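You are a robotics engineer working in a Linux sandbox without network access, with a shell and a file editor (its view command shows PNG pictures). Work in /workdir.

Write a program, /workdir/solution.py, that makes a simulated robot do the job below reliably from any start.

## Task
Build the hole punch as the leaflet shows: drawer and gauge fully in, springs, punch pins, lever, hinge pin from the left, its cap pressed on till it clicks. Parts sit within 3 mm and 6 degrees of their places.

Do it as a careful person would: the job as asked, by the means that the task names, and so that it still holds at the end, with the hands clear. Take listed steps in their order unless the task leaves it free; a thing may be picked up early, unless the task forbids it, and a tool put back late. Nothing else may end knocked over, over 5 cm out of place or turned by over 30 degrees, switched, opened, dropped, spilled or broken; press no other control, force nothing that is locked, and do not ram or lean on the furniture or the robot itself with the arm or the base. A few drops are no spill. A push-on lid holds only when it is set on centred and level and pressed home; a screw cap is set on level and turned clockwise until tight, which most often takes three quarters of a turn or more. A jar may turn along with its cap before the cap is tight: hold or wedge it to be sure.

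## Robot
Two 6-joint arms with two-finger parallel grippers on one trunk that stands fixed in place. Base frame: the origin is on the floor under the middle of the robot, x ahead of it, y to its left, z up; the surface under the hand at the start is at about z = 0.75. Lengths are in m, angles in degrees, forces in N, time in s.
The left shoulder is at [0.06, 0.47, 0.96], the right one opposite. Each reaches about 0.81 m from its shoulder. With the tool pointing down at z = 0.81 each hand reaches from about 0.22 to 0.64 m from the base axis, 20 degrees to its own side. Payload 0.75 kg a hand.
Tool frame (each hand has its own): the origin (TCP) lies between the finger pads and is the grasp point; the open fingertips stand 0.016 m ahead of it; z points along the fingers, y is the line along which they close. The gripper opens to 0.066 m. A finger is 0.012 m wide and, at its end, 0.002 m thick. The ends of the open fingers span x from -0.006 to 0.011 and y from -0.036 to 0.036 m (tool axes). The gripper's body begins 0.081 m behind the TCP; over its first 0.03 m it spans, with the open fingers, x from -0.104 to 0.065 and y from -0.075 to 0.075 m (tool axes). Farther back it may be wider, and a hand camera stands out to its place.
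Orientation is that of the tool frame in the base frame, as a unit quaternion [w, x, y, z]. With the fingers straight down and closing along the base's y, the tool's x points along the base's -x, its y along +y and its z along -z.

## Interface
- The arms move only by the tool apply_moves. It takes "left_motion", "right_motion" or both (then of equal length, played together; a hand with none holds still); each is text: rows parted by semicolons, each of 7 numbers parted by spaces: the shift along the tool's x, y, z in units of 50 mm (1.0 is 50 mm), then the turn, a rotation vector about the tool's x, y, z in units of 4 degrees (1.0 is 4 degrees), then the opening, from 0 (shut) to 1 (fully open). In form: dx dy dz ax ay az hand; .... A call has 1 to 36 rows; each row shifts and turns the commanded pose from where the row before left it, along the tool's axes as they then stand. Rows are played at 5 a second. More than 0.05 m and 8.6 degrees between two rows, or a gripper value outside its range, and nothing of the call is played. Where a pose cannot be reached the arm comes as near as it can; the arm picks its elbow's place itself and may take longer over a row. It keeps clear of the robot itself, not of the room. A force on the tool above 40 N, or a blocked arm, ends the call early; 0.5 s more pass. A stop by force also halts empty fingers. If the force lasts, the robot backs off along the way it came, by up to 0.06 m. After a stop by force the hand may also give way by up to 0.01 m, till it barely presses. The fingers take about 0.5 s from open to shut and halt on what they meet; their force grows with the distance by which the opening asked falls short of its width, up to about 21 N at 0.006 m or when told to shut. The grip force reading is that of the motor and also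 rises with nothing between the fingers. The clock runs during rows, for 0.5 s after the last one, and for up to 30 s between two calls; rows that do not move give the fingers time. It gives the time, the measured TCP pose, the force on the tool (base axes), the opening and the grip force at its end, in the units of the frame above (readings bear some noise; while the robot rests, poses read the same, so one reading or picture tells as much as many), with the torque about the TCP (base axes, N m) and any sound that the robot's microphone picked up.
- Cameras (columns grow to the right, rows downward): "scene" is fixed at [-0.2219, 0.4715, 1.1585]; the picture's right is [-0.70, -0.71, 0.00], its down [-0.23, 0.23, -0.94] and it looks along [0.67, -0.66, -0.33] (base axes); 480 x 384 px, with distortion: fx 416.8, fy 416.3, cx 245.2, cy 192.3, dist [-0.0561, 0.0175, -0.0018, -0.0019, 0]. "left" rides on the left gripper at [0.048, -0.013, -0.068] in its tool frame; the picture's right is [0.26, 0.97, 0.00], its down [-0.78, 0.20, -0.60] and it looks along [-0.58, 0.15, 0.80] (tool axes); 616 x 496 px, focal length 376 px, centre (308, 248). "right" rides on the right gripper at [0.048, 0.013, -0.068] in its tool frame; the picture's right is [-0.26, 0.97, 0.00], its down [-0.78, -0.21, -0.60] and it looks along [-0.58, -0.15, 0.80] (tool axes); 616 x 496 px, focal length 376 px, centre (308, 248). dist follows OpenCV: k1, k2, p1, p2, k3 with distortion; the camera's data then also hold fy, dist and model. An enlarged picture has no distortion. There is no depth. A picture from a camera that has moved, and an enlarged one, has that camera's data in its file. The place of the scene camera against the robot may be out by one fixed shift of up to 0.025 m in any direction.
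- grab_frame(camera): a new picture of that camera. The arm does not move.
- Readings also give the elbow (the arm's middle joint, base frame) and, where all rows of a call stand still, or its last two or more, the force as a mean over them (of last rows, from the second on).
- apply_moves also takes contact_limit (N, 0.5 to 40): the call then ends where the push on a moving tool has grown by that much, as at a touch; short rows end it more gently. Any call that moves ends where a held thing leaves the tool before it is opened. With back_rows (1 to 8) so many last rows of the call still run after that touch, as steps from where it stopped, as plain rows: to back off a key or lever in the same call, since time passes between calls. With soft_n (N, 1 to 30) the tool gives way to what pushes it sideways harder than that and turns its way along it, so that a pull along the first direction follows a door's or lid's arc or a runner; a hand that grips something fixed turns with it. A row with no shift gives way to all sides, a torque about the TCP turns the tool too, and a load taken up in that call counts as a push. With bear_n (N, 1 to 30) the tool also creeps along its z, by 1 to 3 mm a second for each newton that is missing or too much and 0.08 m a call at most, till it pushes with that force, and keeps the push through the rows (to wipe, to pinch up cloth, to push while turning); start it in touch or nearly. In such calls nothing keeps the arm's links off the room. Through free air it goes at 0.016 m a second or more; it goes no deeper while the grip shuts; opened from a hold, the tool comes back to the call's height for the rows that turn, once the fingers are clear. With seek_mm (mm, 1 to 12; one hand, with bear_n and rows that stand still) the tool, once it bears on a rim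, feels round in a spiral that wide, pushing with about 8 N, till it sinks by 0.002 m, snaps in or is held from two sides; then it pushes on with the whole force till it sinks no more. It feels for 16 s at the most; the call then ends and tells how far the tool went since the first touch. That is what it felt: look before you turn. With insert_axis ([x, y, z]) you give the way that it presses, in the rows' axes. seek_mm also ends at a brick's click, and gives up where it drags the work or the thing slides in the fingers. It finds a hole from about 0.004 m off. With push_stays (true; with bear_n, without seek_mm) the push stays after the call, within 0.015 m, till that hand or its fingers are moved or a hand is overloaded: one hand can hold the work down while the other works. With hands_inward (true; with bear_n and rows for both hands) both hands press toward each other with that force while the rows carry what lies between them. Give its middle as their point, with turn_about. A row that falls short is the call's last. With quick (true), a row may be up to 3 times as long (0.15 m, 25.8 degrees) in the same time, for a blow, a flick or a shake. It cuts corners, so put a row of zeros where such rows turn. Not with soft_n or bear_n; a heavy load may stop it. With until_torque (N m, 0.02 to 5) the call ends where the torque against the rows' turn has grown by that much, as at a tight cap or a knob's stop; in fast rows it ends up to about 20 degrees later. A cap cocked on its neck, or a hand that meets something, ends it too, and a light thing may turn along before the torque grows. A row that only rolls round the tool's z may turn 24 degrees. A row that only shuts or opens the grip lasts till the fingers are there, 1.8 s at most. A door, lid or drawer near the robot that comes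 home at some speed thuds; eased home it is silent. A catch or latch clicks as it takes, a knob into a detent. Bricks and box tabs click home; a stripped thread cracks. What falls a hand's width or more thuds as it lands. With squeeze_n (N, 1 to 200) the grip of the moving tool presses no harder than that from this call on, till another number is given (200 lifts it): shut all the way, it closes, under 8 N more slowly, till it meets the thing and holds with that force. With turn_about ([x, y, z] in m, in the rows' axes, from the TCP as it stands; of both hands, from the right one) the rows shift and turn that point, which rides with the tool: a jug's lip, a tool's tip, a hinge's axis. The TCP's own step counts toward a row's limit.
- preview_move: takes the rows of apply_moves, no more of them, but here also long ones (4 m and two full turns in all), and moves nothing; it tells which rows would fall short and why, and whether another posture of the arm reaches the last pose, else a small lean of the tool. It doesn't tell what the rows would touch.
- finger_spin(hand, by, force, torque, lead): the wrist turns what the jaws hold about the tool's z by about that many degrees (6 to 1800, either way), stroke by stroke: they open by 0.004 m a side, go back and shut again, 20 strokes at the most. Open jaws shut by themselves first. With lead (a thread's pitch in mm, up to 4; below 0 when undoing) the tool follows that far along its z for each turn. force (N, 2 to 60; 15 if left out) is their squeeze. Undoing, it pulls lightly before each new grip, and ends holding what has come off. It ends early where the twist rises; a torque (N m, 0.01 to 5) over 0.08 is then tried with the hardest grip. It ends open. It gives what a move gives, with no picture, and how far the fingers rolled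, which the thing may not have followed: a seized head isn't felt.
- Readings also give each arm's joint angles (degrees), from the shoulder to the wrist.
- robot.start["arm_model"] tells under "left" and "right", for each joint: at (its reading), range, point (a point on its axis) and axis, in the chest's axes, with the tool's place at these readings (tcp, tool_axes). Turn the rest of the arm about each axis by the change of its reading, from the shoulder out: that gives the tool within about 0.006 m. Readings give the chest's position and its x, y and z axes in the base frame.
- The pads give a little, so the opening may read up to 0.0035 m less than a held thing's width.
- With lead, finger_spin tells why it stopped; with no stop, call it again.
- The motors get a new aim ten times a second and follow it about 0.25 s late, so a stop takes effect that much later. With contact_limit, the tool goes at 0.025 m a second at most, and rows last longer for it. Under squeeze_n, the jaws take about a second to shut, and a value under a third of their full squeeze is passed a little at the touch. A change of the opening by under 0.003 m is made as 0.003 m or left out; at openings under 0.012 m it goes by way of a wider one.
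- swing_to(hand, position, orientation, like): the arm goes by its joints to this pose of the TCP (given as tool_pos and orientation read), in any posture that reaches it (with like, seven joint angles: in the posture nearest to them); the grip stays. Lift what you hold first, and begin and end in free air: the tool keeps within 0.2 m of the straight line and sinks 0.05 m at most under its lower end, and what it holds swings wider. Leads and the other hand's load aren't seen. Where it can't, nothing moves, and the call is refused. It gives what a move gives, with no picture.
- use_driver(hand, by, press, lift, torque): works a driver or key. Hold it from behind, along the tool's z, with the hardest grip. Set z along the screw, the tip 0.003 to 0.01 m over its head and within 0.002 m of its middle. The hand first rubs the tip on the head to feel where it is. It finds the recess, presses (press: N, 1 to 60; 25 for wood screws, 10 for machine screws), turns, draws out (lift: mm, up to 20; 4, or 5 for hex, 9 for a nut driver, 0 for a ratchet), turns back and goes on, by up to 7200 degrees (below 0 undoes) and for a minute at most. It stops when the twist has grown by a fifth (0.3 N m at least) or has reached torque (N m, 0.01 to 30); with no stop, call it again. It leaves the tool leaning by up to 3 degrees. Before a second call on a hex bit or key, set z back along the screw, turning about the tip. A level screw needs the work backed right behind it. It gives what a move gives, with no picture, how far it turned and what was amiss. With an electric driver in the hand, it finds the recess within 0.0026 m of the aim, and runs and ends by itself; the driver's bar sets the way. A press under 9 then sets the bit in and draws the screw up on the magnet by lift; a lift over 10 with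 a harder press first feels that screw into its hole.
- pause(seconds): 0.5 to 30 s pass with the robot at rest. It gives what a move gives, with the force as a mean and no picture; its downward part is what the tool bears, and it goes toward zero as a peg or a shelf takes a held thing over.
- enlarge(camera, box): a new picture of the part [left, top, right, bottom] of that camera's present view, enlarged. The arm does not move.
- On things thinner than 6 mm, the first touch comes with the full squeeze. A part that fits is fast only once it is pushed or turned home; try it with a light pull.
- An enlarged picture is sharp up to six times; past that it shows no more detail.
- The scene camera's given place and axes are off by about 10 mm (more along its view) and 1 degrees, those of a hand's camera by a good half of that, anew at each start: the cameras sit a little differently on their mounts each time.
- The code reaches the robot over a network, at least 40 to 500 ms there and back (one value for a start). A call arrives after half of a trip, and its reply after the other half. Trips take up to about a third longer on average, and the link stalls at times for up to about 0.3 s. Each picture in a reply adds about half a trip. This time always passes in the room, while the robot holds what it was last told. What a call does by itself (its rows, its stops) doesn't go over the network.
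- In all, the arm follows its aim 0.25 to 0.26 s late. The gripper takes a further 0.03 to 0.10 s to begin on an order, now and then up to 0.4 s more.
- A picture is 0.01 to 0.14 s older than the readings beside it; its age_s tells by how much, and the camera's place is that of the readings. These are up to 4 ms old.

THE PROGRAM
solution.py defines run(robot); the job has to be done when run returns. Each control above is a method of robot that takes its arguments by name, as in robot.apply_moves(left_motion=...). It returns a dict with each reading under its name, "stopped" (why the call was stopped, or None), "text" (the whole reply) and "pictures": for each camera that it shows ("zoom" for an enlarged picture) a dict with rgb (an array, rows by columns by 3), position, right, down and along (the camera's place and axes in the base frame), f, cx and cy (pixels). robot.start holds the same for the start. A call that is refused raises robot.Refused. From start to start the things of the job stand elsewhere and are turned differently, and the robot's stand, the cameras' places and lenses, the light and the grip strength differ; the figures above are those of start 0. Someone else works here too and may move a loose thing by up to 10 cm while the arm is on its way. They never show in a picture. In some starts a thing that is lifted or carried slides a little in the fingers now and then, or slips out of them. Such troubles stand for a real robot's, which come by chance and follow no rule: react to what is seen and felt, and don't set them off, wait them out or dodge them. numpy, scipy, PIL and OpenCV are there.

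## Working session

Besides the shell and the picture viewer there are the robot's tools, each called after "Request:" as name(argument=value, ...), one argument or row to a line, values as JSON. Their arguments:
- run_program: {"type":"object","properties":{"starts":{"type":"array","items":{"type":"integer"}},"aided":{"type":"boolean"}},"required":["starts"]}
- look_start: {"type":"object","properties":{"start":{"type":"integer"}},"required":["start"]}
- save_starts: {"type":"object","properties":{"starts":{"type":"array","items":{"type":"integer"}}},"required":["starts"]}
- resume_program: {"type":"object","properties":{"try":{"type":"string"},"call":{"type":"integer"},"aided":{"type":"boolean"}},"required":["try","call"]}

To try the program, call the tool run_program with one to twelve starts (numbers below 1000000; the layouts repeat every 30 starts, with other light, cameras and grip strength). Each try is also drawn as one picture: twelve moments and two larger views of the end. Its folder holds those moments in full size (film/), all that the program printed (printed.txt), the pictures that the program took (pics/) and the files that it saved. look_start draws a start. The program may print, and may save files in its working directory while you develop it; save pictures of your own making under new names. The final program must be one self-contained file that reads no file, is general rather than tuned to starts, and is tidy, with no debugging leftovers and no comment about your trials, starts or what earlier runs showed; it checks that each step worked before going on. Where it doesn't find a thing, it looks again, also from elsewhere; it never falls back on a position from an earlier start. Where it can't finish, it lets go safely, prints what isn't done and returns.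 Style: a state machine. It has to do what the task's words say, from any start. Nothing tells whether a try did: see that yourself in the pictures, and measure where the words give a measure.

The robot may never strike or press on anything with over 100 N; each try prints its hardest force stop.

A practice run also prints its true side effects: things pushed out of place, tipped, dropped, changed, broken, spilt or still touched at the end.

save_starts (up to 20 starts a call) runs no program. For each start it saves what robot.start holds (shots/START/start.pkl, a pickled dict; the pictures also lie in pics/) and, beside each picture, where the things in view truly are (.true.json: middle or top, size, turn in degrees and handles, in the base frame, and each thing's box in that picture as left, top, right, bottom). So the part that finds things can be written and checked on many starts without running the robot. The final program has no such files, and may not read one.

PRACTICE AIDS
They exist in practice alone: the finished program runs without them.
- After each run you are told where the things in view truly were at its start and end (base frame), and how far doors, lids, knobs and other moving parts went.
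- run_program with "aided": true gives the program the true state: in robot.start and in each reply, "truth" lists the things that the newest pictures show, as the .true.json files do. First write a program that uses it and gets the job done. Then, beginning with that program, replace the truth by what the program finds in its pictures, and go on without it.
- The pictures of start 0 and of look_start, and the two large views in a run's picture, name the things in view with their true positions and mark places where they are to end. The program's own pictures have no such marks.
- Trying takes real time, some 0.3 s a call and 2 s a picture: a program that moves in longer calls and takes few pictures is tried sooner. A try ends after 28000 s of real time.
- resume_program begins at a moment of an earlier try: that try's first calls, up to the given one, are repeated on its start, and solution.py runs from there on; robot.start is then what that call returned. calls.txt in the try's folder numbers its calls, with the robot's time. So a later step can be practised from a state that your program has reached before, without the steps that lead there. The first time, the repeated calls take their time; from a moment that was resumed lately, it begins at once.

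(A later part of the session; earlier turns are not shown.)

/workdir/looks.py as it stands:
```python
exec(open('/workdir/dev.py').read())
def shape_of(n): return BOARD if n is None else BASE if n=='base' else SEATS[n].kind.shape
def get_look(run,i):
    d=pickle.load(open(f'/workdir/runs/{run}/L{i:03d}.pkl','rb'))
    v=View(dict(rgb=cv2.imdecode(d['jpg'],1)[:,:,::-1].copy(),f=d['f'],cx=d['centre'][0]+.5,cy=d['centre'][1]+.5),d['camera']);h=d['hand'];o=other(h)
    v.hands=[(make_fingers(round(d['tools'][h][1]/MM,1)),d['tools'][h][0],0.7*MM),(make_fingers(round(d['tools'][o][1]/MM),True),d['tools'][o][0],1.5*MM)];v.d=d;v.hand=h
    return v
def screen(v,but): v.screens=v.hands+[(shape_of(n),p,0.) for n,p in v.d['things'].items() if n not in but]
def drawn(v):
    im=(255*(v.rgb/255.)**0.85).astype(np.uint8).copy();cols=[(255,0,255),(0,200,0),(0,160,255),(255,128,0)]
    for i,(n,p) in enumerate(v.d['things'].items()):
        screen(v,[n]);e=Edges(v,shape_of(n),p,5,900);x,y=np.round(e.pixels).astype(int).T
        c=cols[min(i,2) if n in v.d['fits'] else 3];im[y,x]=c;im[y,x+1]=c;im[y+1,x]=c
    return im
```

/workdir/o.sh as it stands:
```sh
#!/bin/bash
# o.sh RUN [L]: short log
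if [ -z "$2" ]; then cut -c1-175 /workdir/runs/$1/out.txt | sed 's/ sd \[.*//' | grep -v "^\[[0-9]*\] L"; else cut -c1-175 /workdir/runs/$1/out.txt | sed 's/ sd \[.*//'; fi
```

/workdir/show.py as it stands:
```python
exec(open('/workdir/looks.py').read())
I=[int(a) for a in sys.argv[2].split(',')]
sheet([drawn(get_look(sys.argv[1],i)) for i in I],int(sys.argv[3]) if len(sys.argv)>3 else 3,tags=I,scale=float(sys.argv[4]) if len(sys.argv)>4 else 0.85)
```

```bash
cd /workdir; ./o.sh 038_start41 L | sed -n 1,125p | cut -c1-190
```

```text
[0] ==== S01 survey None None cpu 0 t None
[11] fingers right True [-1.53  3.63  0.31  0.8   0.04 -0.23]
[12] board right True
[14] L1 right z1.0 board:0.92/355(2.7,0.4d) base:0.67/126(0.6,0.2d)
[16] L2 right z1.0 board:0.89/481(0.5,0.1d) base:0.72/213(0.3,0.1d)
[18] L3 right z1.0 board:0.87/490(1.0,0.3d) base:0.72/130(0.5,0.0d)
[20] L4 right z1.0 board:0.90/490(0.7,0.1d) base:0.78/242(0.2,0.1d)
[22] L5 right z1.0 board:0.87/367(0.6,0.1d)
[22] find hinge pin [  55.51 -197.98   12.25] [  0.25  -0.02 -89.97] merit 0.7212577 cpu 4
[22] find cap [ 114.86 -269.76   11.67] [ 0.38 -0.2  90.27] merit 1.3300178 cpu 5
[22] find drawer [ -81.37 -308.21    1.64] [  2.27   2.53 -50.49] merit 1.2244554 cpu 16
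[22] find right pin [ 85.95 -52.91  34.44] [-0.17 -0.08 -0.3 ] merit 1.0426008701324463 cpu 18
[22] find left pin [ 140.89 -173.91   34.04] [ 0.06 -0.04  0.3 ] merit 0.30199367 cpu 63
[30] fingers left True [ 3.56 -2.62  3.29  0.06 -0.32  0.09]
[31] board left True
[33] L6 left z1.0 board:0.88/423(2.2,0.5d) base:0.76/309(0.4,0.1d)
[35] L7 left z1.0 board:0.77/482(0.8,0.3d) base:0.66/266(0.3,0.1d)
[37] L8 left z1.0 board:0.86/357(0.9,0.2d)
[39] L9 left z1.0 board:0.78/490(1.2,0.6d) base:0.79/256(0.4,0.1d)
[39] find lever [ 99.12 275.37  17.82] [-0.26  0.29 -0.23] merit 1.1453669 cpu 67
[39] find gauge [-56.28 283.58  -0.46] [ -0.1    0.51 -70.21] merit 1.9721832 cpu 76
[39] find right spring [121.93 169.45  -0.14] [-0.1   0.03  0.11] merit 1.0599154 cpu 77
[39] find left spring [123.86  67.5   -0.16] [ 0.11  0.03 -0.08] merit 0.49963197112083435 cpu 87
[40] ==== S02 choose None None cpu 87 t 140.5
[40] ==== S03 pick drawer ('right', 20) cpu 87 t 140.5
[42] L10 right z1.0 board:0.98/43(1.0,0.2d) drawer:0.72/189(3.4,4.7d)
[43] L11 right z1.0 board:0.99/43(0.0,0.0d) drawer:0.74/193(0.4,0.5d)
[45] L12 right z1.0 board:0.98/31(0.3,0.1d) drawer:0.69/245(0.7,0.4d)
[51] L13 right z1.0 board:0.99/54(0.1,0.0d) drawer:0.73/291(1.5,2.0d)
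[51] picked drawer right 20 gap 29.5 slip [ 0.79 -0.09  3.11  0.29  1.86  0.2 ]
[51] ==== S04 insert drawer ('right', 20) cpu 88 t 165.0
[54] L14 right z1.0 board:0.93/379(0.4,0.2d) base:0.74/231(0.1,0.0d)
[55] watch left True [-202.8   -30.57  166.97]
[56] L15 left z1.0 board:0.80/490(2.0,0.5d) base:0.76/488(0.4,0.1d)
[58] L16 left z1.0 board:0.81/335(0.1,0.0d) base:0.76/488(0.2,0.1d) drawer:0.51/196(1.3,0.4d)
[59] L17 left z4.1 board:0.84/106(0.0,0.0d) base:0.76/301(0.1,0.0d) drawer:0.65/371(4.6,1.2d)
[60] L18 right z1.0 board:0.91/45(0.6,0.1d) base:0.70/402(0.8,0.1d) drawer:0.82/279(0.7,0.1d)
[61] L19 right z2.1 board:0.64/14!(0.0,0.0d) base:0.58/295(0.0,0.1d) drawer:0.70/338(0.1,0.1d)
[61]    F r look short 136.4 aside [0.9 0.7] rot [-0.6  0.2  0.6] F [ 4.1  2.8 -1.8] base [0.04 0.11] 0.0
[62]    F r slide 124.0 short 131.8 aside [3.7 2.8] rot [0.  0.8 1. ] F [-2.8 -6.8 -1.6]
[63] L20 left z4.1 board:0.88/97(0.1,0.0d) base:0.79/234(4.6,0.8d) drawer:0.62/367(0.9,0.2d)
[64] L21 right z2.1 board:0.62/10!(0.0,0.0d) base:0.56/327(0.3,0.2d) drawer:0.68/337(0.1,0.1d)
[64]    F r look short 136.8 aside [2.2 2.4] rot [0.  0.6 1.7] F [-2.8 -6.8 -1.6] base [0.18 4.67] 0.8
[65]    F r slide 124.0 short 127.0 aside [1.6 1. ] rot [-0.3  0.2  0.3] F [ 0.7 -2.2 -1.2]
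[66] L22 left z4.1 board:0.85/95(0.1,0.0d) base:0.78/244(9.3,0.3d) drawer:0.61/363(0.6,0.2d)
[67] L23 right z2.1 base:0.59/312(0.5,0.1d) drawer:0.70/336(0.1,0.0d)
[67] PRINT Trouble in insert: the drawer pushes the base along
[67] ==== S05 recover drawer ('right', 20) cpu 92 t 197.8
[72] L24 left z1.0 board:0.97/399(0.5,0.4d) base:0.76/384(1.3,0.2d)
[73] ==== S06 choose drawer ('right', 20) cpu 93 t 225.9
[73] ==== S07 insert drawer ('right', 20) cpu 93 t 225.9
[75] L25 right z1.0 board:0.93/302(0.5,0.1d) base:0.73/224(0.1,0.0d)
[76] watch left True [-203.71  -13.03  165.38]
[77] L26 left z1.0 board:0.81/447(0.3,0.1d) base:0.74/490(0.3,0.1d)
[79] L27 left z1.0 board:0.76/308(0.1,0.0d) base:0.74/490(0.1,0.1d) drawer:0.52/200(6.1,8.7d)
[80] L28 left z4.0 board:0.78/149(0.1,0.0d) base:0.69/416(0.1,0.0d) drawer:0.55/344(0.2,0.4d)
[81] L29 right z1.0 board:0.70/164(0.4,0.1d) base:0.66/364(0.4,0.1d) drawer:0.81/280(0.2,0.2d)
[82] L30 right z2.0 board:0.60/62(0.0,0.0d) base:0.60/374(0.1,0.0d) drawer:0.78/327(0.2,0.1d)
[82]    F r look short 128.9 aside [  0.3 -13.8] rot [-0.1 -9.6 -0.2] F [-5.4 -7.3 10.7] base [-0.38 15.09] 1.2
[83]    F r slide 124.0 short 125.3 aside [ 3.2 -5.8] rot [-0.  -0.1  0.3] F [-4.  -6.8 14.3]
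[84] L31 left z4.2 board:0.56/80(0.2,0.0d) base:0.67/440(0.4,0.1d) drawer:0.55/320(3.1,9.0d)
[85] L32 right z1.9 board:0.80/39(0.2,0.1d) base:0.58/332(0.4,0.0d) drawer:0.77/334(0.4,0.7d)
[85]    F r look short 126.8 aside [  2.  -13.8] rot [-0.1 -9.6  0.1] F [-4.  -6.8 14.3] base [-0.47 15.46] 1.4
[86]    F r slide 124.0 short 124.7 aside [ 3.  -6.1] rot [ 0.4 -0.2  0.2] F [-2.2 -6.6 15.5]
[87] L33 left z4.1 board:0.51/69(0.1,0.0d) base:0.64/453(0.3,0.1d) drawer:0.55/297(2.8,9.0d)
[88] L34 right z1.8 board:0.72/20(0.0,0.1d) base:0.61/299(0.9,0.1d) drawer:0.72/330(0.6,0.4d)
[88]    F r look short 125.9 aside [  2.6 -14.2] rot [ 0.7 -9.5  0.3] F [-2.2 -6.6 15.5] base [-0.38 15.69] 1.5
[89]    F r slide 124.0 short 123.8 aside [ 3.4 -5.9] rot [ 0.6 -0.3 -0. ] F [-1.  -4.9 15.7]
[90] L35 left z4.1 board:0.47/70(0.1,0.0d) base:0.64/463(0.2,0.0d) drawer:0.51/266(3.1,9.7d)
[91] L36 right z1.7 board:0.69/17(0.1,0.0d) base:0.64/261(0.6,0.1d) drawer:0.71/328(0.5,0.6d)
[91]    F r look short 125.8 aside [  2.7 -14.5] rot [ -0.6 -10.   -0.1] F [-1.  -4.9 15.7] base [-0.46 15.97] 1.6
[91] REFUSED apply_moves row 1 steps farther than a row can; nothing moved
[92] PRINT Trouble in insert: the robot stopped: refused: row 1 steps farther than a row can; nothing moved
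[92] ==== S08 recover drawer ('right', 20) cpu 99 t 270.1
[98] L37 left z1.0 board:0.96/398(0.3,0.3d) base:0.76/385(0.4,0.0d)
[99] ==== S09 set_down drawer ('right', 20) cpu 100 t 300.4
[101] L38 right z1.0 board:0.76/149(0.4,0.1d) drawer:0.74/327(0.1,0.1d)
[102] L39 right z1.0 board:0.79/107(0.2,0.0d) drawer:0.76/332(0.0,0.1d)
[105] ==== S10 choose drawer ('right', 20) cpu 101 t 316.1
[105] ==== S11 pick drawer ('right', 12) cpu 101 t 316.1
[107] L40 right z1.0 board:0.90/451(0.3,0.1d) base:0.75/50(0.5,0.1d) drawer:0.88/206(2.1,0.9d)
[108] L41 right z1.0 board:0.91/449(0.1,0.0d) base:0.87/44(0.1,0.0d) drawer:0.88/215(0.0,0.0d)
[110] L42 right z1.0 board:0.92/395(0.1,0.0d) drawer:0.86/259(0.1,0.2d)
[117] L43 right z1.0 board:0.86/266(0.1,0.0d) drawer:0.82/301(0.4,0.6d)
[117] picked drawer right 12 gap 29.5 slip [ 0.5  -0.21 -0.8   0.59 -0.2   0.17]
[117] ==== S12 insert drawer ('right', 12) cpu 101 t 337.5
[119] L44 right z1.0 board:0.93/393(0.4,0.1d) base:0.72/259(0.2,0.0d)
[120] watch left True [-203.16  -12.12  166.71]
[121] L45 left z1.0 board:0.81/441(0.4,0.0d) base:0.74/490(0.3,0.1d)
[123] L46 left z1.0 board:0.76/335(0.1,0.0d) base:0.74/490(0.1,0.0d) drawer:0.55/207(3.5,8.9d)
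[124] L47 left z4.0 board:0.77/152(0.1,0.0d) base:0.70/408(0.1,0.0d) drawer:0.55/353(0.4,0.2d)
[125] L48 right z1.0 board:0.68/99(0.5,0.0d) base:0.67/329(0.2,0.0d) drawer:0.82/304(0.1,0.0d)
[126] L49 right z2.0 base:0.60/323(0.2,0.0d) drawer:0.73/325(0.2,0.1d)
[126]    F r look short 129.9 aside [  0.4 -13.3] rot [ 0.4 -9.3 -0.2] F [-1.9 -2.5  7.5] base [-0.07 16.07] 1.6
[127]    F r slide 124.0 short 127.3 aside [ 2.6 -4.5] rot [0.1 0.3 0.4] F [-3.3 -5.8  7.8]
[128] L50 left z4.2 board:0.54/93(0.1,0.0d) base:0.66/424(0.2,0.1d) drawer:0.58/344(2.1,9.4d)
[129] L51 right z1.9 base:0.55/295(0.6,0.1d) drawer:0.75/326(0.8,0.2d)
[129]    F r look short 128.4 aside [  2.2 -13.6] rot [-0.2 -9.3  0.3] F [-3.3 -5.8  7.8] base [ 0.   16.26] 1.7
[130]    F r slide 124.0 short 126.4 aside [ 3.  -4.6] rot [0.1 0.4 0.2] F [-0.9 -5.7 11.1]
[131] L52 left z4.2 board:0.48/72(0.0,0.0d) base:0.65/445(0.2,0.0d) drawer:0.54/305(2.6,10.1d)
[132] L53 right z1.7 base:0.60/298(0.4,0.1d) drawer:0.69/328(0.3,0.5d)
[132]    F r look short 127.9 aside [  2.2 -14.3] rot [-0.5 -9.8 -0.6] F [-0.9 -5.7 11.1] base [-0.09 16.33] 1.7
[133]    F r slide 124.0 short 125.6 aside [ 3.6 -5.4] rot [ 0.3 -0.2  0.1] F [-2.2 -5.2 12.8]
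[134] L54 left z4.2 board:0.50/65(0.1,0.0d) base:0.67/444(0.2,0.1d) drawer:0.18/274!(0.0,0.0d)
[135] L55 right z1.7 base:0.45/300(0.3,0.1d) drawer:0.64/342(3.3,8.4d)
[135]    F r look short 128.4 aside [  3.4 -12.6] rot [ 0.9 -8.6  0.8] F [-2.2 -5.2 12.8] base [-0.15 16.47] 1.8
[135] REFUSED apply_moves row 1 steps farther than a row can; nothing moved
[136] PRINT Trouble in insert: the robot stopped: refused: row 1 steps farther than a row can; nothing moved
[136] ==== S13 recover drawer ('right', 12) cpu 108 t 380.2
[142] L56 left z1.0 board:0.96/399(0.1,0.2d) base:0.76/409(1.6,0.9d)
[143] ==== S14 choose drawer ('right', 12) cpu 109 t 409.8
[143] ==== S15 insert drawer ('right', 12) cpu 109 t 409.8
[145] L57 right z1.0 board:0.90/310(0.5,0.1d) base:0.58/221(0.5,0.1d)
[146] watch left True [-241.01  -18.14  197.72]
[147] L58 left z1.0 board:0.86/387(0.5,0.1d) base:0.73/379(0.2,0.1d)
[149] L59 left z1.0 board:0.85/289(0.1,0.0d) base:0.73/272(0.1,0.0d) drawer:0.59/135(5.0,8.9d)
[150] L60 left z5.0 board:0.63/42(0.0,0.0d) base:0.67/334(0.2,0.1d) drawer:0.42/199(0.5,0.6d)
[151] L61 right z1.0 board:0.94/62(0.2,0.0d) base:0.52/172(0.1,0.0d) drawer:0.84/364(0.4,0.4d)
[152] L62 right z1.6 base:0.51/273(0.0,0.0d) drawer:0.68/343(0.2,0.2d)
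[152]    F r look short 128.4 aside [  1.1 -12.5] rot [ 0.  -9.   0.1] F [-7.2 -9.3  5.1] base [ 1.48 15.84] 2.7
[153]    F r slide 124.0 short 119.1 aside [  7.5 -18. ] rot [ 0.7 -1.8  0.8] F [-2.  -5.7 18. ]
[154] L63 left z5.0 board:0.82/89(0.1,0.0d) base:0.16/379!(0.0,0.0d) drawer:0.62/146(1.7,4.2d)
[155] L64 right z1.4 base:0.26/233!(0.0,0.0d) drawer:0.78/361(0.4,0.6d)
[155] PRINT Trouble in insert: the base is not as it should be
[155] ==== S16 recover drawer ('right', 12) cpu 115 t 436.4
```

```bash
cd /workdir; python3 show.py 038_start41 13,16,17,19,20,22,28,31,33 3 0.75
```

```text
(no output)
```

View /workdir/pics/a.png

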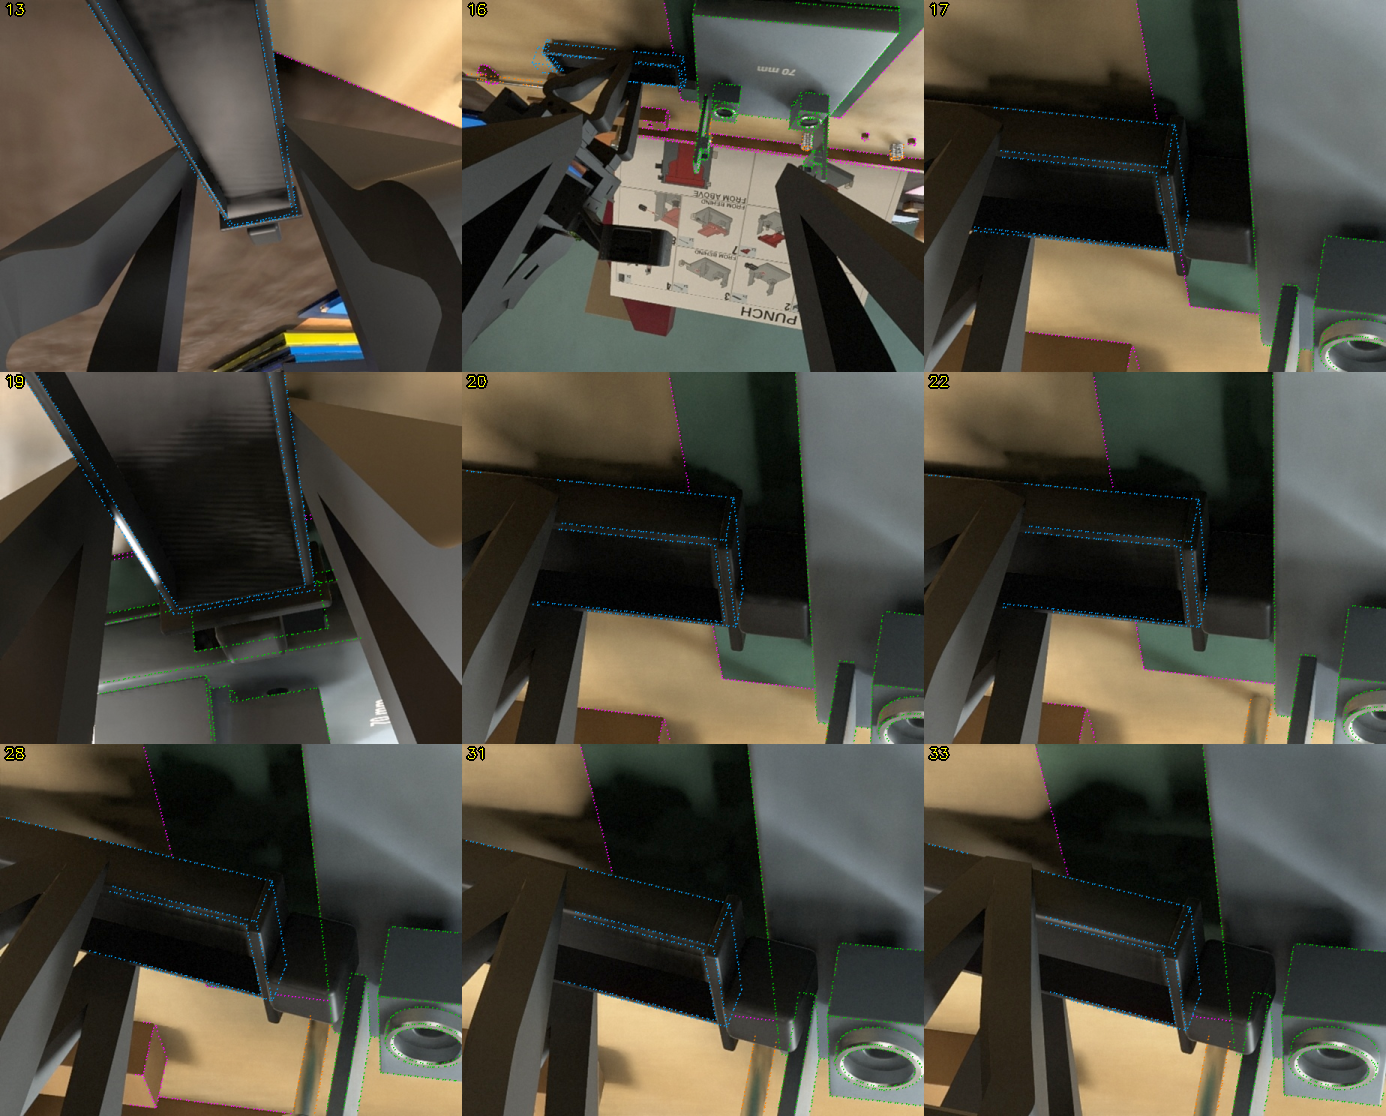

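```bash
cd /workdir; python3 show.py 038_start41 1,2,3,4,5,10,11,12,40 3 0.75; cat looks.py; cat t1.py | head -30
```

```text
exec(open('/workdir/dev.py').read())
def shape_of(n): return BOARD if n is None else BASE if n=='base' else SEATS[n].kind.shape
def get_look(run,i):
    d=pickle.load(open(f'/workdir/runs/{run}/L{i:03d}.pkl','rb'))
    v=View(dict(rgb=cv2.imdecode(d['jpg'],1)[:,:,::-1].copy(),f=d['f'],cx=d['centre'][0]+.5,cy=d['centre'][1]+.5),d['camera']);h=d['hand'];o=other(h)
    v.hands=[(make_fingers(round(d['tools'][h][1]/MM,1)),d['tools'][h][0],0.7*MM),(make_fingers(round(d['tools'][o][1]/MM),True),d['tools'][o][0],1.5*MM)];v.d=d;v.hand=h
    return v
def screen(v,but): v.screens=v.hands+[(shape_of(n),p,0.) for n,p in v.d['things'].items() if n not in but]
def drawn(v):
    im=(255*(v.rgb/255.)**0.85).astype(np.uint8).copy();cols=[(255,0,255),(0,200,0),(0,160,255),(255,128,0)]
    for i,(n,p) in enumerate(v.d['things'].items()):
        screen(v,[n]);e=Edges(v,shape_of(n),p,5,900);x,y=np.round(e.pixels).astype(int).T
        c=cols[min(i,2) if n in v.d['fits'] else 3];im[y,x]=c;im[y,x+1]=c;im[y+1,x]=c
    return im
exec(open('/workdir/looks.py').read())
def trial(run,I,n):
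    V=[get_look(run,i) for i in I]
    for v in V:
        screen(v,[n]);d=V[0].d['things']['base']@inverse(v.d['things']['base']);v.camera=d@v.camera;v.screens=[(s,d@p,w) for s,p,w in v.screens]
    v=V[0];seat=SEATS[n];g=v.d['things']['base']@seat.pose;sh=seat.kind.shape;t=time.time();S=[(v,sh) for v in V]
    f0=fit_shape(S,g,spread(1.5,3,pose(sh.middle)))
    R=[]
    for tip,yaw in itertools.product((25,50),range(0,360,45)):
        axis=turn(Z*yaw*DEG)@X;s=moved(turned_about(g,g[:3,3]+Z*.002,turn(axis*tip*DEG)),Z*.003)
        R.append(fit_shape(S,s,spread(2,10,pose(sh.middle))))
    R.sort(key=lambda f:-f.support)
    print(run,I,n,f'{f0.support:.2f}/{f0.count}',*[f"| {f.support:.2f}/{f.count} {np.round(np.array(seat.misfit(inverse(v.d['things']['base'])@f.pose,seat.mark))*[1e3,1e3,1],1)}" for f in R[:2]],f'{time.time()-t:.1f}s')
for I in ((90,92),(90,94),(92,94),(94,100),(90,100),(90,92,94,100)): trial('036_start5',I,'left spring')
trial('036_start18',(88,90),'left spring')
```

View /workdir/pics/a.png

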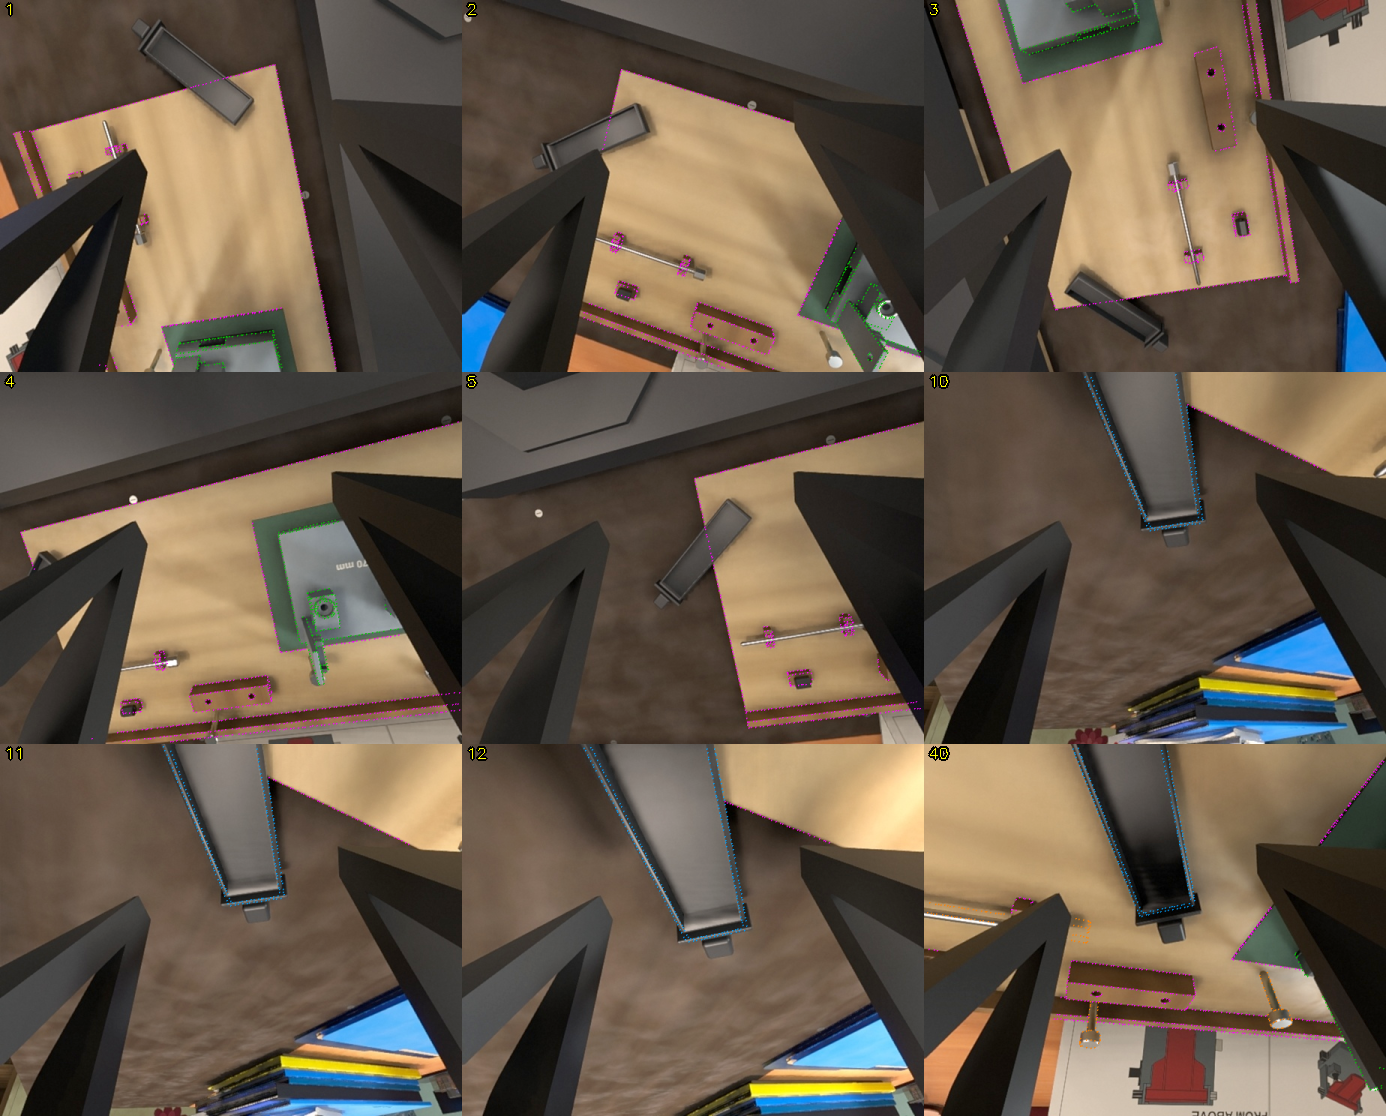

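```bash
cd /workdir; ./o.sh 038_start65 | grep -v "F [lr] \|P [lr] \|watch" | sed -n '1,16p;50,200p' | cut -c1-170
```

```text
[0] ==== S01 survey None None cpu 0 t None
[11] fingers right True [ 3.47 -0.1  -4.58  0.64  0.34 -0.03]
[12] board right True
[22] find hinge pin [  55.78 -210.12   11.46] [  0.27  -0.08 -89.75] merit 0.702773 cpu 4
[22] find cap [ 114.83 -269.69   11.68] [ 0.41 -0.26 90.02] merit 1.1213309 cpu 5
[22] find drawer [ -72.93 -281.38    1.37] [-0.33  1.58 39.05] merit 1.3279293 cpu 17
[22] find right pin [114.03 -71.92  34.35] [-0.13  0.15  0.02] merit 1.2818710505962372 cpu 19
[22] find left pin [ 114.31 -175.46   32.98] [-22.83   5.   153.81] merit 0.36737478 cpu 63
[30] fingers left True [ 1.75 -1.17 -0.29  0.16  0.06 -0.62]
[31] board left True
[41] find lever [ 98.93 275.1   18.34] [-0.97 -0.16 -0.13] merit 1.7920207 cpu 67
[41] find gauge [-45.85 293.    -0.54] [-0.19 -0.16 92.93] merit 1.7956278 cpu 76
[41] find right spring [110.64 200.28  -0.09] [-0.09 -0.    0.05] merit 0.9798378 cpu 77
[41] find left spring [143.9  112.97   0.25] [-0.54 -0.02  0.11] merit 0.9125290215015411 cpu 79
[42] ==== S02 choose None None cpu 79 t 140.4
[42] ==== S03 pick drawer ('right', 12) cpu 79 t 140.4
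[206]    rim done 9.1 [-0.4 -0.4]
[212] ==== S22 check left spring ('right', 20) cpu 107 t 497.0
[216] prefers left spring False
[216] examine left spring True [-0.54  0.6   0.27]
[216] check left spring choose [-0.54  0.6   0.27] [-0.39 -0.44 -0.54] [-0.12 -0.24  1.69] base [ 0.3  -0.8   0.38] [0.06 0.03 0.4 ]
[216] ==== S23 choose left spring ('right', 20) cpu 109 t 497.0
[216] ==== S24 pick right spring ('right', 20) cpu 110 t 497.0
[228] picked right spring right 20 gap 11.5 slip [-0.34 -0.37 -0.66 -0.23  0.25  0.17]
[228] ==== S25 insert right spring ('right', 20) cpu 111 t 527.5
[243]    rim done 8.5 [0.1 0.2]
[248] ==== S26 check right spring ('right', 20) cpu 114 t 563.1
[252] prefers right spring False
[252] examine right spring True [-0.34  0.91  2.36]
[252] check right spring choose [-0.34  0.91  2.36] [ 0.75  0.29 -0.34] [  1.8    1.57 -31.07] base [ 0.34 -0.93  0.38] [0.04 0.05 0.38]
[252] ==== S27 choose right spring ('right', 20) cpu 116 t 563.1
[252] ==== S28 pick left pin ('right', 20) cpu 117 t 563.1
[264] picked left pin right 20 gap 12.9 slip [ 1.02 -0.09 -0.4   1.54 -0.31 -0.28]
[264] ==== S29 insert left pin ('right', 20) cpu 119 t 597.3
[291] ==== S30 check left pin ('right', 20) cpu 123 t 644.5
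[295] examine left pin True [0.34 0.28 0.75]
[295] check left pin choose [0.34 0.28 0.75] [0.15 0.42 0.34] [-0.55  0.5  14.88] base [ 0.38 -0.82  0.45] [0.06 0.07 0.44]
[295] ==== S31 choose left pin ('right', 20) cpu 123 t 644.5
[295] ==== S32 pick right pin ('right', 20) cpu 124 t 644.5
[298] PRINT Trouble in pick: the right pin is not where it was
[298] ==== S33 recover right pin ('right', 20) cpu 125 t 654.7
[305] ==== S34 choose right pin ('right', 20) cpu 125 t 687.5
[305] ==== S35 locate right pin ('right', 20) cpu 125 t 687.5
[311] find right pin [ 114.77 -172.93   32.14] [  23.79   10.67 -129.94] merit 0.5504581689834595 cpu 142
[311] ==== S36 choose right pin ('right', 20) cpu 142 t 699.5
[311] ==== S37 pick right pin ('right', 20) cpu 143 t 699.5
[314] PRINT Trouble in pick: the right pin is not where it was
[314] ==== S38 recover right pin ('right', 20) cpu 144 t 724.0
[320] ==== S39 choose right pin ('right', 20) cpu 144 t 751.9
[320] ==== S40 locate right pin ('right', 20) cpu 144 t 751.9
[326] find right pin False merit 0.3230536699295044 cpu 160
[334] find right pin False merit -0.2745387200266123 cpu 193
[340] find right pin False merit 0.2010797753930092 cpu 232
[346] find right pin False merit 0.1965033680200577 cpu 317
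[346] PRINT Trouble in locate: the right pin is nowhere to be seen
[346] ==== S41 recover right pin ('right', 20) cpu 317 t 888.9
[353] ==== S42 choose right pin ('right', 20) cpu 317 t 950.0
[353] ==== S43 locate right pin ('right', 20) cpu 317 t 950.0
[359] find right pin False merit 0.45382381677627565 cpu 333
[367] find right pin False merit 0.03896573185920715 cpu 368
[373] find right pin [ 114.98 -173.19   32.73] [  24.21    9.04 -137.27] merit 0.5394744396209716 cpu 405
[373] ==== S44 choose right pin ('right', 20) cpu 405 t 1038.3
[373] ==== S45 pick right pin ('right', 20) cpu 406 t 1038.3
[385] picked right pin right 20 gap 12.6 slip [-1.07 -0.2   0.47  0.41 -0.89 -0.28]
[385] ==== S46 insert right pin ('right', 20) cpu 407 t 1095.7
[416] ==== S47 check right pin ('right', 20) cpu 412 t 1156.4
[420] examine right pin True [0.32 0.64 0.32]
[420] check right pin choose [0.32 0.64 0.32] [0.5  0.43 0.32] [ -0.27   0.31 133.8 ] base [ 0.43 -0.79  0.46] [0.04 0.05 0.4 ]
[420] ==== S48 choose right pin ('right', 20) cpu 413 t 1156.4
[420] ==== S49 relay lever None cpu 413 t 1156.4
[420] stopover lever ('[-30.   125.    10.85] [  0.   0. -90.]', 'left', 12)
[431] picked lever left 12 gap 49.3 slip [0.26 0.1  0.03 0.35 0.14 0.14]
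[437] ==== S50 choose lever ('left', 12) cpu 421 t 1205.8
[437] ==== S51 pick lever ('right', 12) cpu 421 t 1205.8
[449] picked lever right 12 gap 49.3 slip [ 0.09  0.39  0.17  0.47 -0.    0.09]
[449] ==== S52 insert lever ('right', 12) cpu 422 t 1231.9
[473] ==== S53 check lever ('right', 12) cpu 427 t 1275.2
[477] examine lever True [-0.51  0.24  0.4 ]
[477] check lever choose [-0.51  0.24  0.4 ] [-0.24  0.01 -0.31] [-0.3  -0.25 -0.1 ] base [ 0.23 -0.7   0.49] [0.03 0.03 0.42]
[477] ==== S54 choose lever ('right', 12) cpu 428 t 1275.2
[477] ==== S55 relay hinge pin None cpu 428 t 1275.2
[477] stopover hinge pin ('[-44.99 214.03   6.02] [-0.88  1.53 60.  ]', 'right', 20)
[492] picked hinge pin right 20 gap 10.9 slip [ 0.61 -0.01 -0.66 -0.2   0.33 -0.13]
[500] ==== S56 choose hinge pin ('right', 20) cpu 438 t 1351.6
[500] ==== S57 pick hinge pin ('left', 20) cpu 438 t 1351.6
[512] picked hinge pin left 20 gap 10.9 slip [ 0.16 -0.08 -0.56 -0.16 -0.29 -0.4 ]
[512] ==== S58 insert hinge pin ('left', 20) cpu 439 t 1378.3
[571] PRINT Trouble in insert: the hinge pin is not as it should be
[571] ==== S59 recover hinge pin ('left', 20) cpu 451 t 1499.9
[572] TEXT left hand out of reach, approached as far as the arm can: row 6 (row 6: the arm would meet the other arm; short by 0.004 m and 0.0 degrees)
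[574] TEXT right hand out of reach, approached as far as the arm can: row 4 (row 4: the arm would meet the other arm; short by 0.031 m and 1.0 degrees)
[574] REFUSED swing_to it found no way there; nothing moved
[578] ==== S60 choose hinge pin ('left', 20) cpu 452 t 1521.8
[578] ==== S61 check lever ('left', 20) cpu 452 t 1521.8
[581] examine lever True [-0.75  0.48  0.56]
[581] check lever choose [-0.75  0.48  0.56] [ 0.1   0.5  -0.33] [-0.15 -0.53  0.04] base [ 1.15 -1.48  0.67] [ 0.1   0.08 -0.29]
[581] ==== S62 choose lever ('left', 20) cpu 453 t 1525.4
[581] ==== S63 insert hinge pin ('left', 20) cpu 453 t 1525.4
[582] PRINT Trouble in insert: there is no free way for the left hand
[582] ==== S64 recover hinge pin ('left', 20) cpu 453 t 1530.9
[585] ==== S65 set_down hinge pin ('left', 20) cpu 453 t 1538.5
[591] ==== S66 choose hinge pin ('left', 20) cpu 454 t 1555.7
[591] ==== S67 check lever ('left', 20) cpu 454 t 1555.7
[598] examine lever True [-0.71  0.41  0.85]
[598] check lever choose [-0.71  0.41  0.85] [-0.23  0.12 -0.19] [-0.43 -0.66 -0.32] base [ 1.26 -1.52  0.65] [ 0.08  0.08 -0.25]
[598] ==== S68 choose lever ('left', 20) cpu 455 t 1571.7
[598] ==== S69 pick hinge pin ('left', 28) cpu 455 t 1571.7
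[609] picked hinge pin left 28 gap 10.9 slip [-0.62 -0.06 -1.29 -0.08 -0.09 -0.24]
[609] ==== S70 insert hinge pin ('left', 28) cpu 456 t 1595.8
[649] ==== S71 check hinge pin ('left', 28) cpu 462 t 1662.6
[653] examine hinge pin True [1.36 0.66 0.44]
[653] check hinge pin choose [1.36 0.66 0.44] [-1.36 -0.05 -0.63] [-0.47 -0.08  0.43] base [ 1.37 -2.04  0.64] [ 0.09  0.12 -0.19]
[653] ==== S72 choose hinge pin ('left', 28) cpu 463 t 1662.6
[653] ==== S73 pick cap ('right', 20) cpu 463 t 1662.6
[657] prefers cap False
[666] picked cap right 20 gap 11.5 slip [ 0.68 -0.14 -0.33 -0.57 -0.28 -0.06]
[666] ==== S74 insert cap ('right', 20) cpu 464 t 1696.7
[682] pushed hinge pin left 80 -0.3 base [ 1.7  -1.79  0.62] [ 0.08  0.11 -0.72]
[691] ==== S75 check cap ('right', 20) cpu 468 t 1751.1
[703] examine cap True [1.16 1.23 1.35]
[703] check cap press [1.16 1.23 1.35] [-1.17 -0.35 -0.78] [ 7.98 -1.26  0.49] base [ 1.73 -2.57  0.6 ] [ 0.07  0.15 -0.82]
[703] ==== S76 press cap ('right', 20) cpu 470 t 1774.2
[708] pushed hinge pin left 80 -0.0 base [ 1.89 -2.55  0.6 ] [ 0.07  0.15 -0.91]
[713] pushed cap right 72 1.5 base [ 2.23 -2.5   0.59] [ 0.06  0.15 -1.54]
[713]    force left 2
[713]    force right 2
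[716]    force left 4
[716]    force right 4
[719]    force left 6
[719]    force right 6
[722]    force left 8
[722]    force right 8
[725]    force left 0
[725]    force right 0
[728] PRINT Trouble in press: the cap has not clicked
[728] ==== S77 recover cap ('right', 20) cpu 472 t 1818.5
[739] DEV STOP
[739] PRINT Not done: hinge pin, cap
[739] END cpu 473 t 1860.6
```

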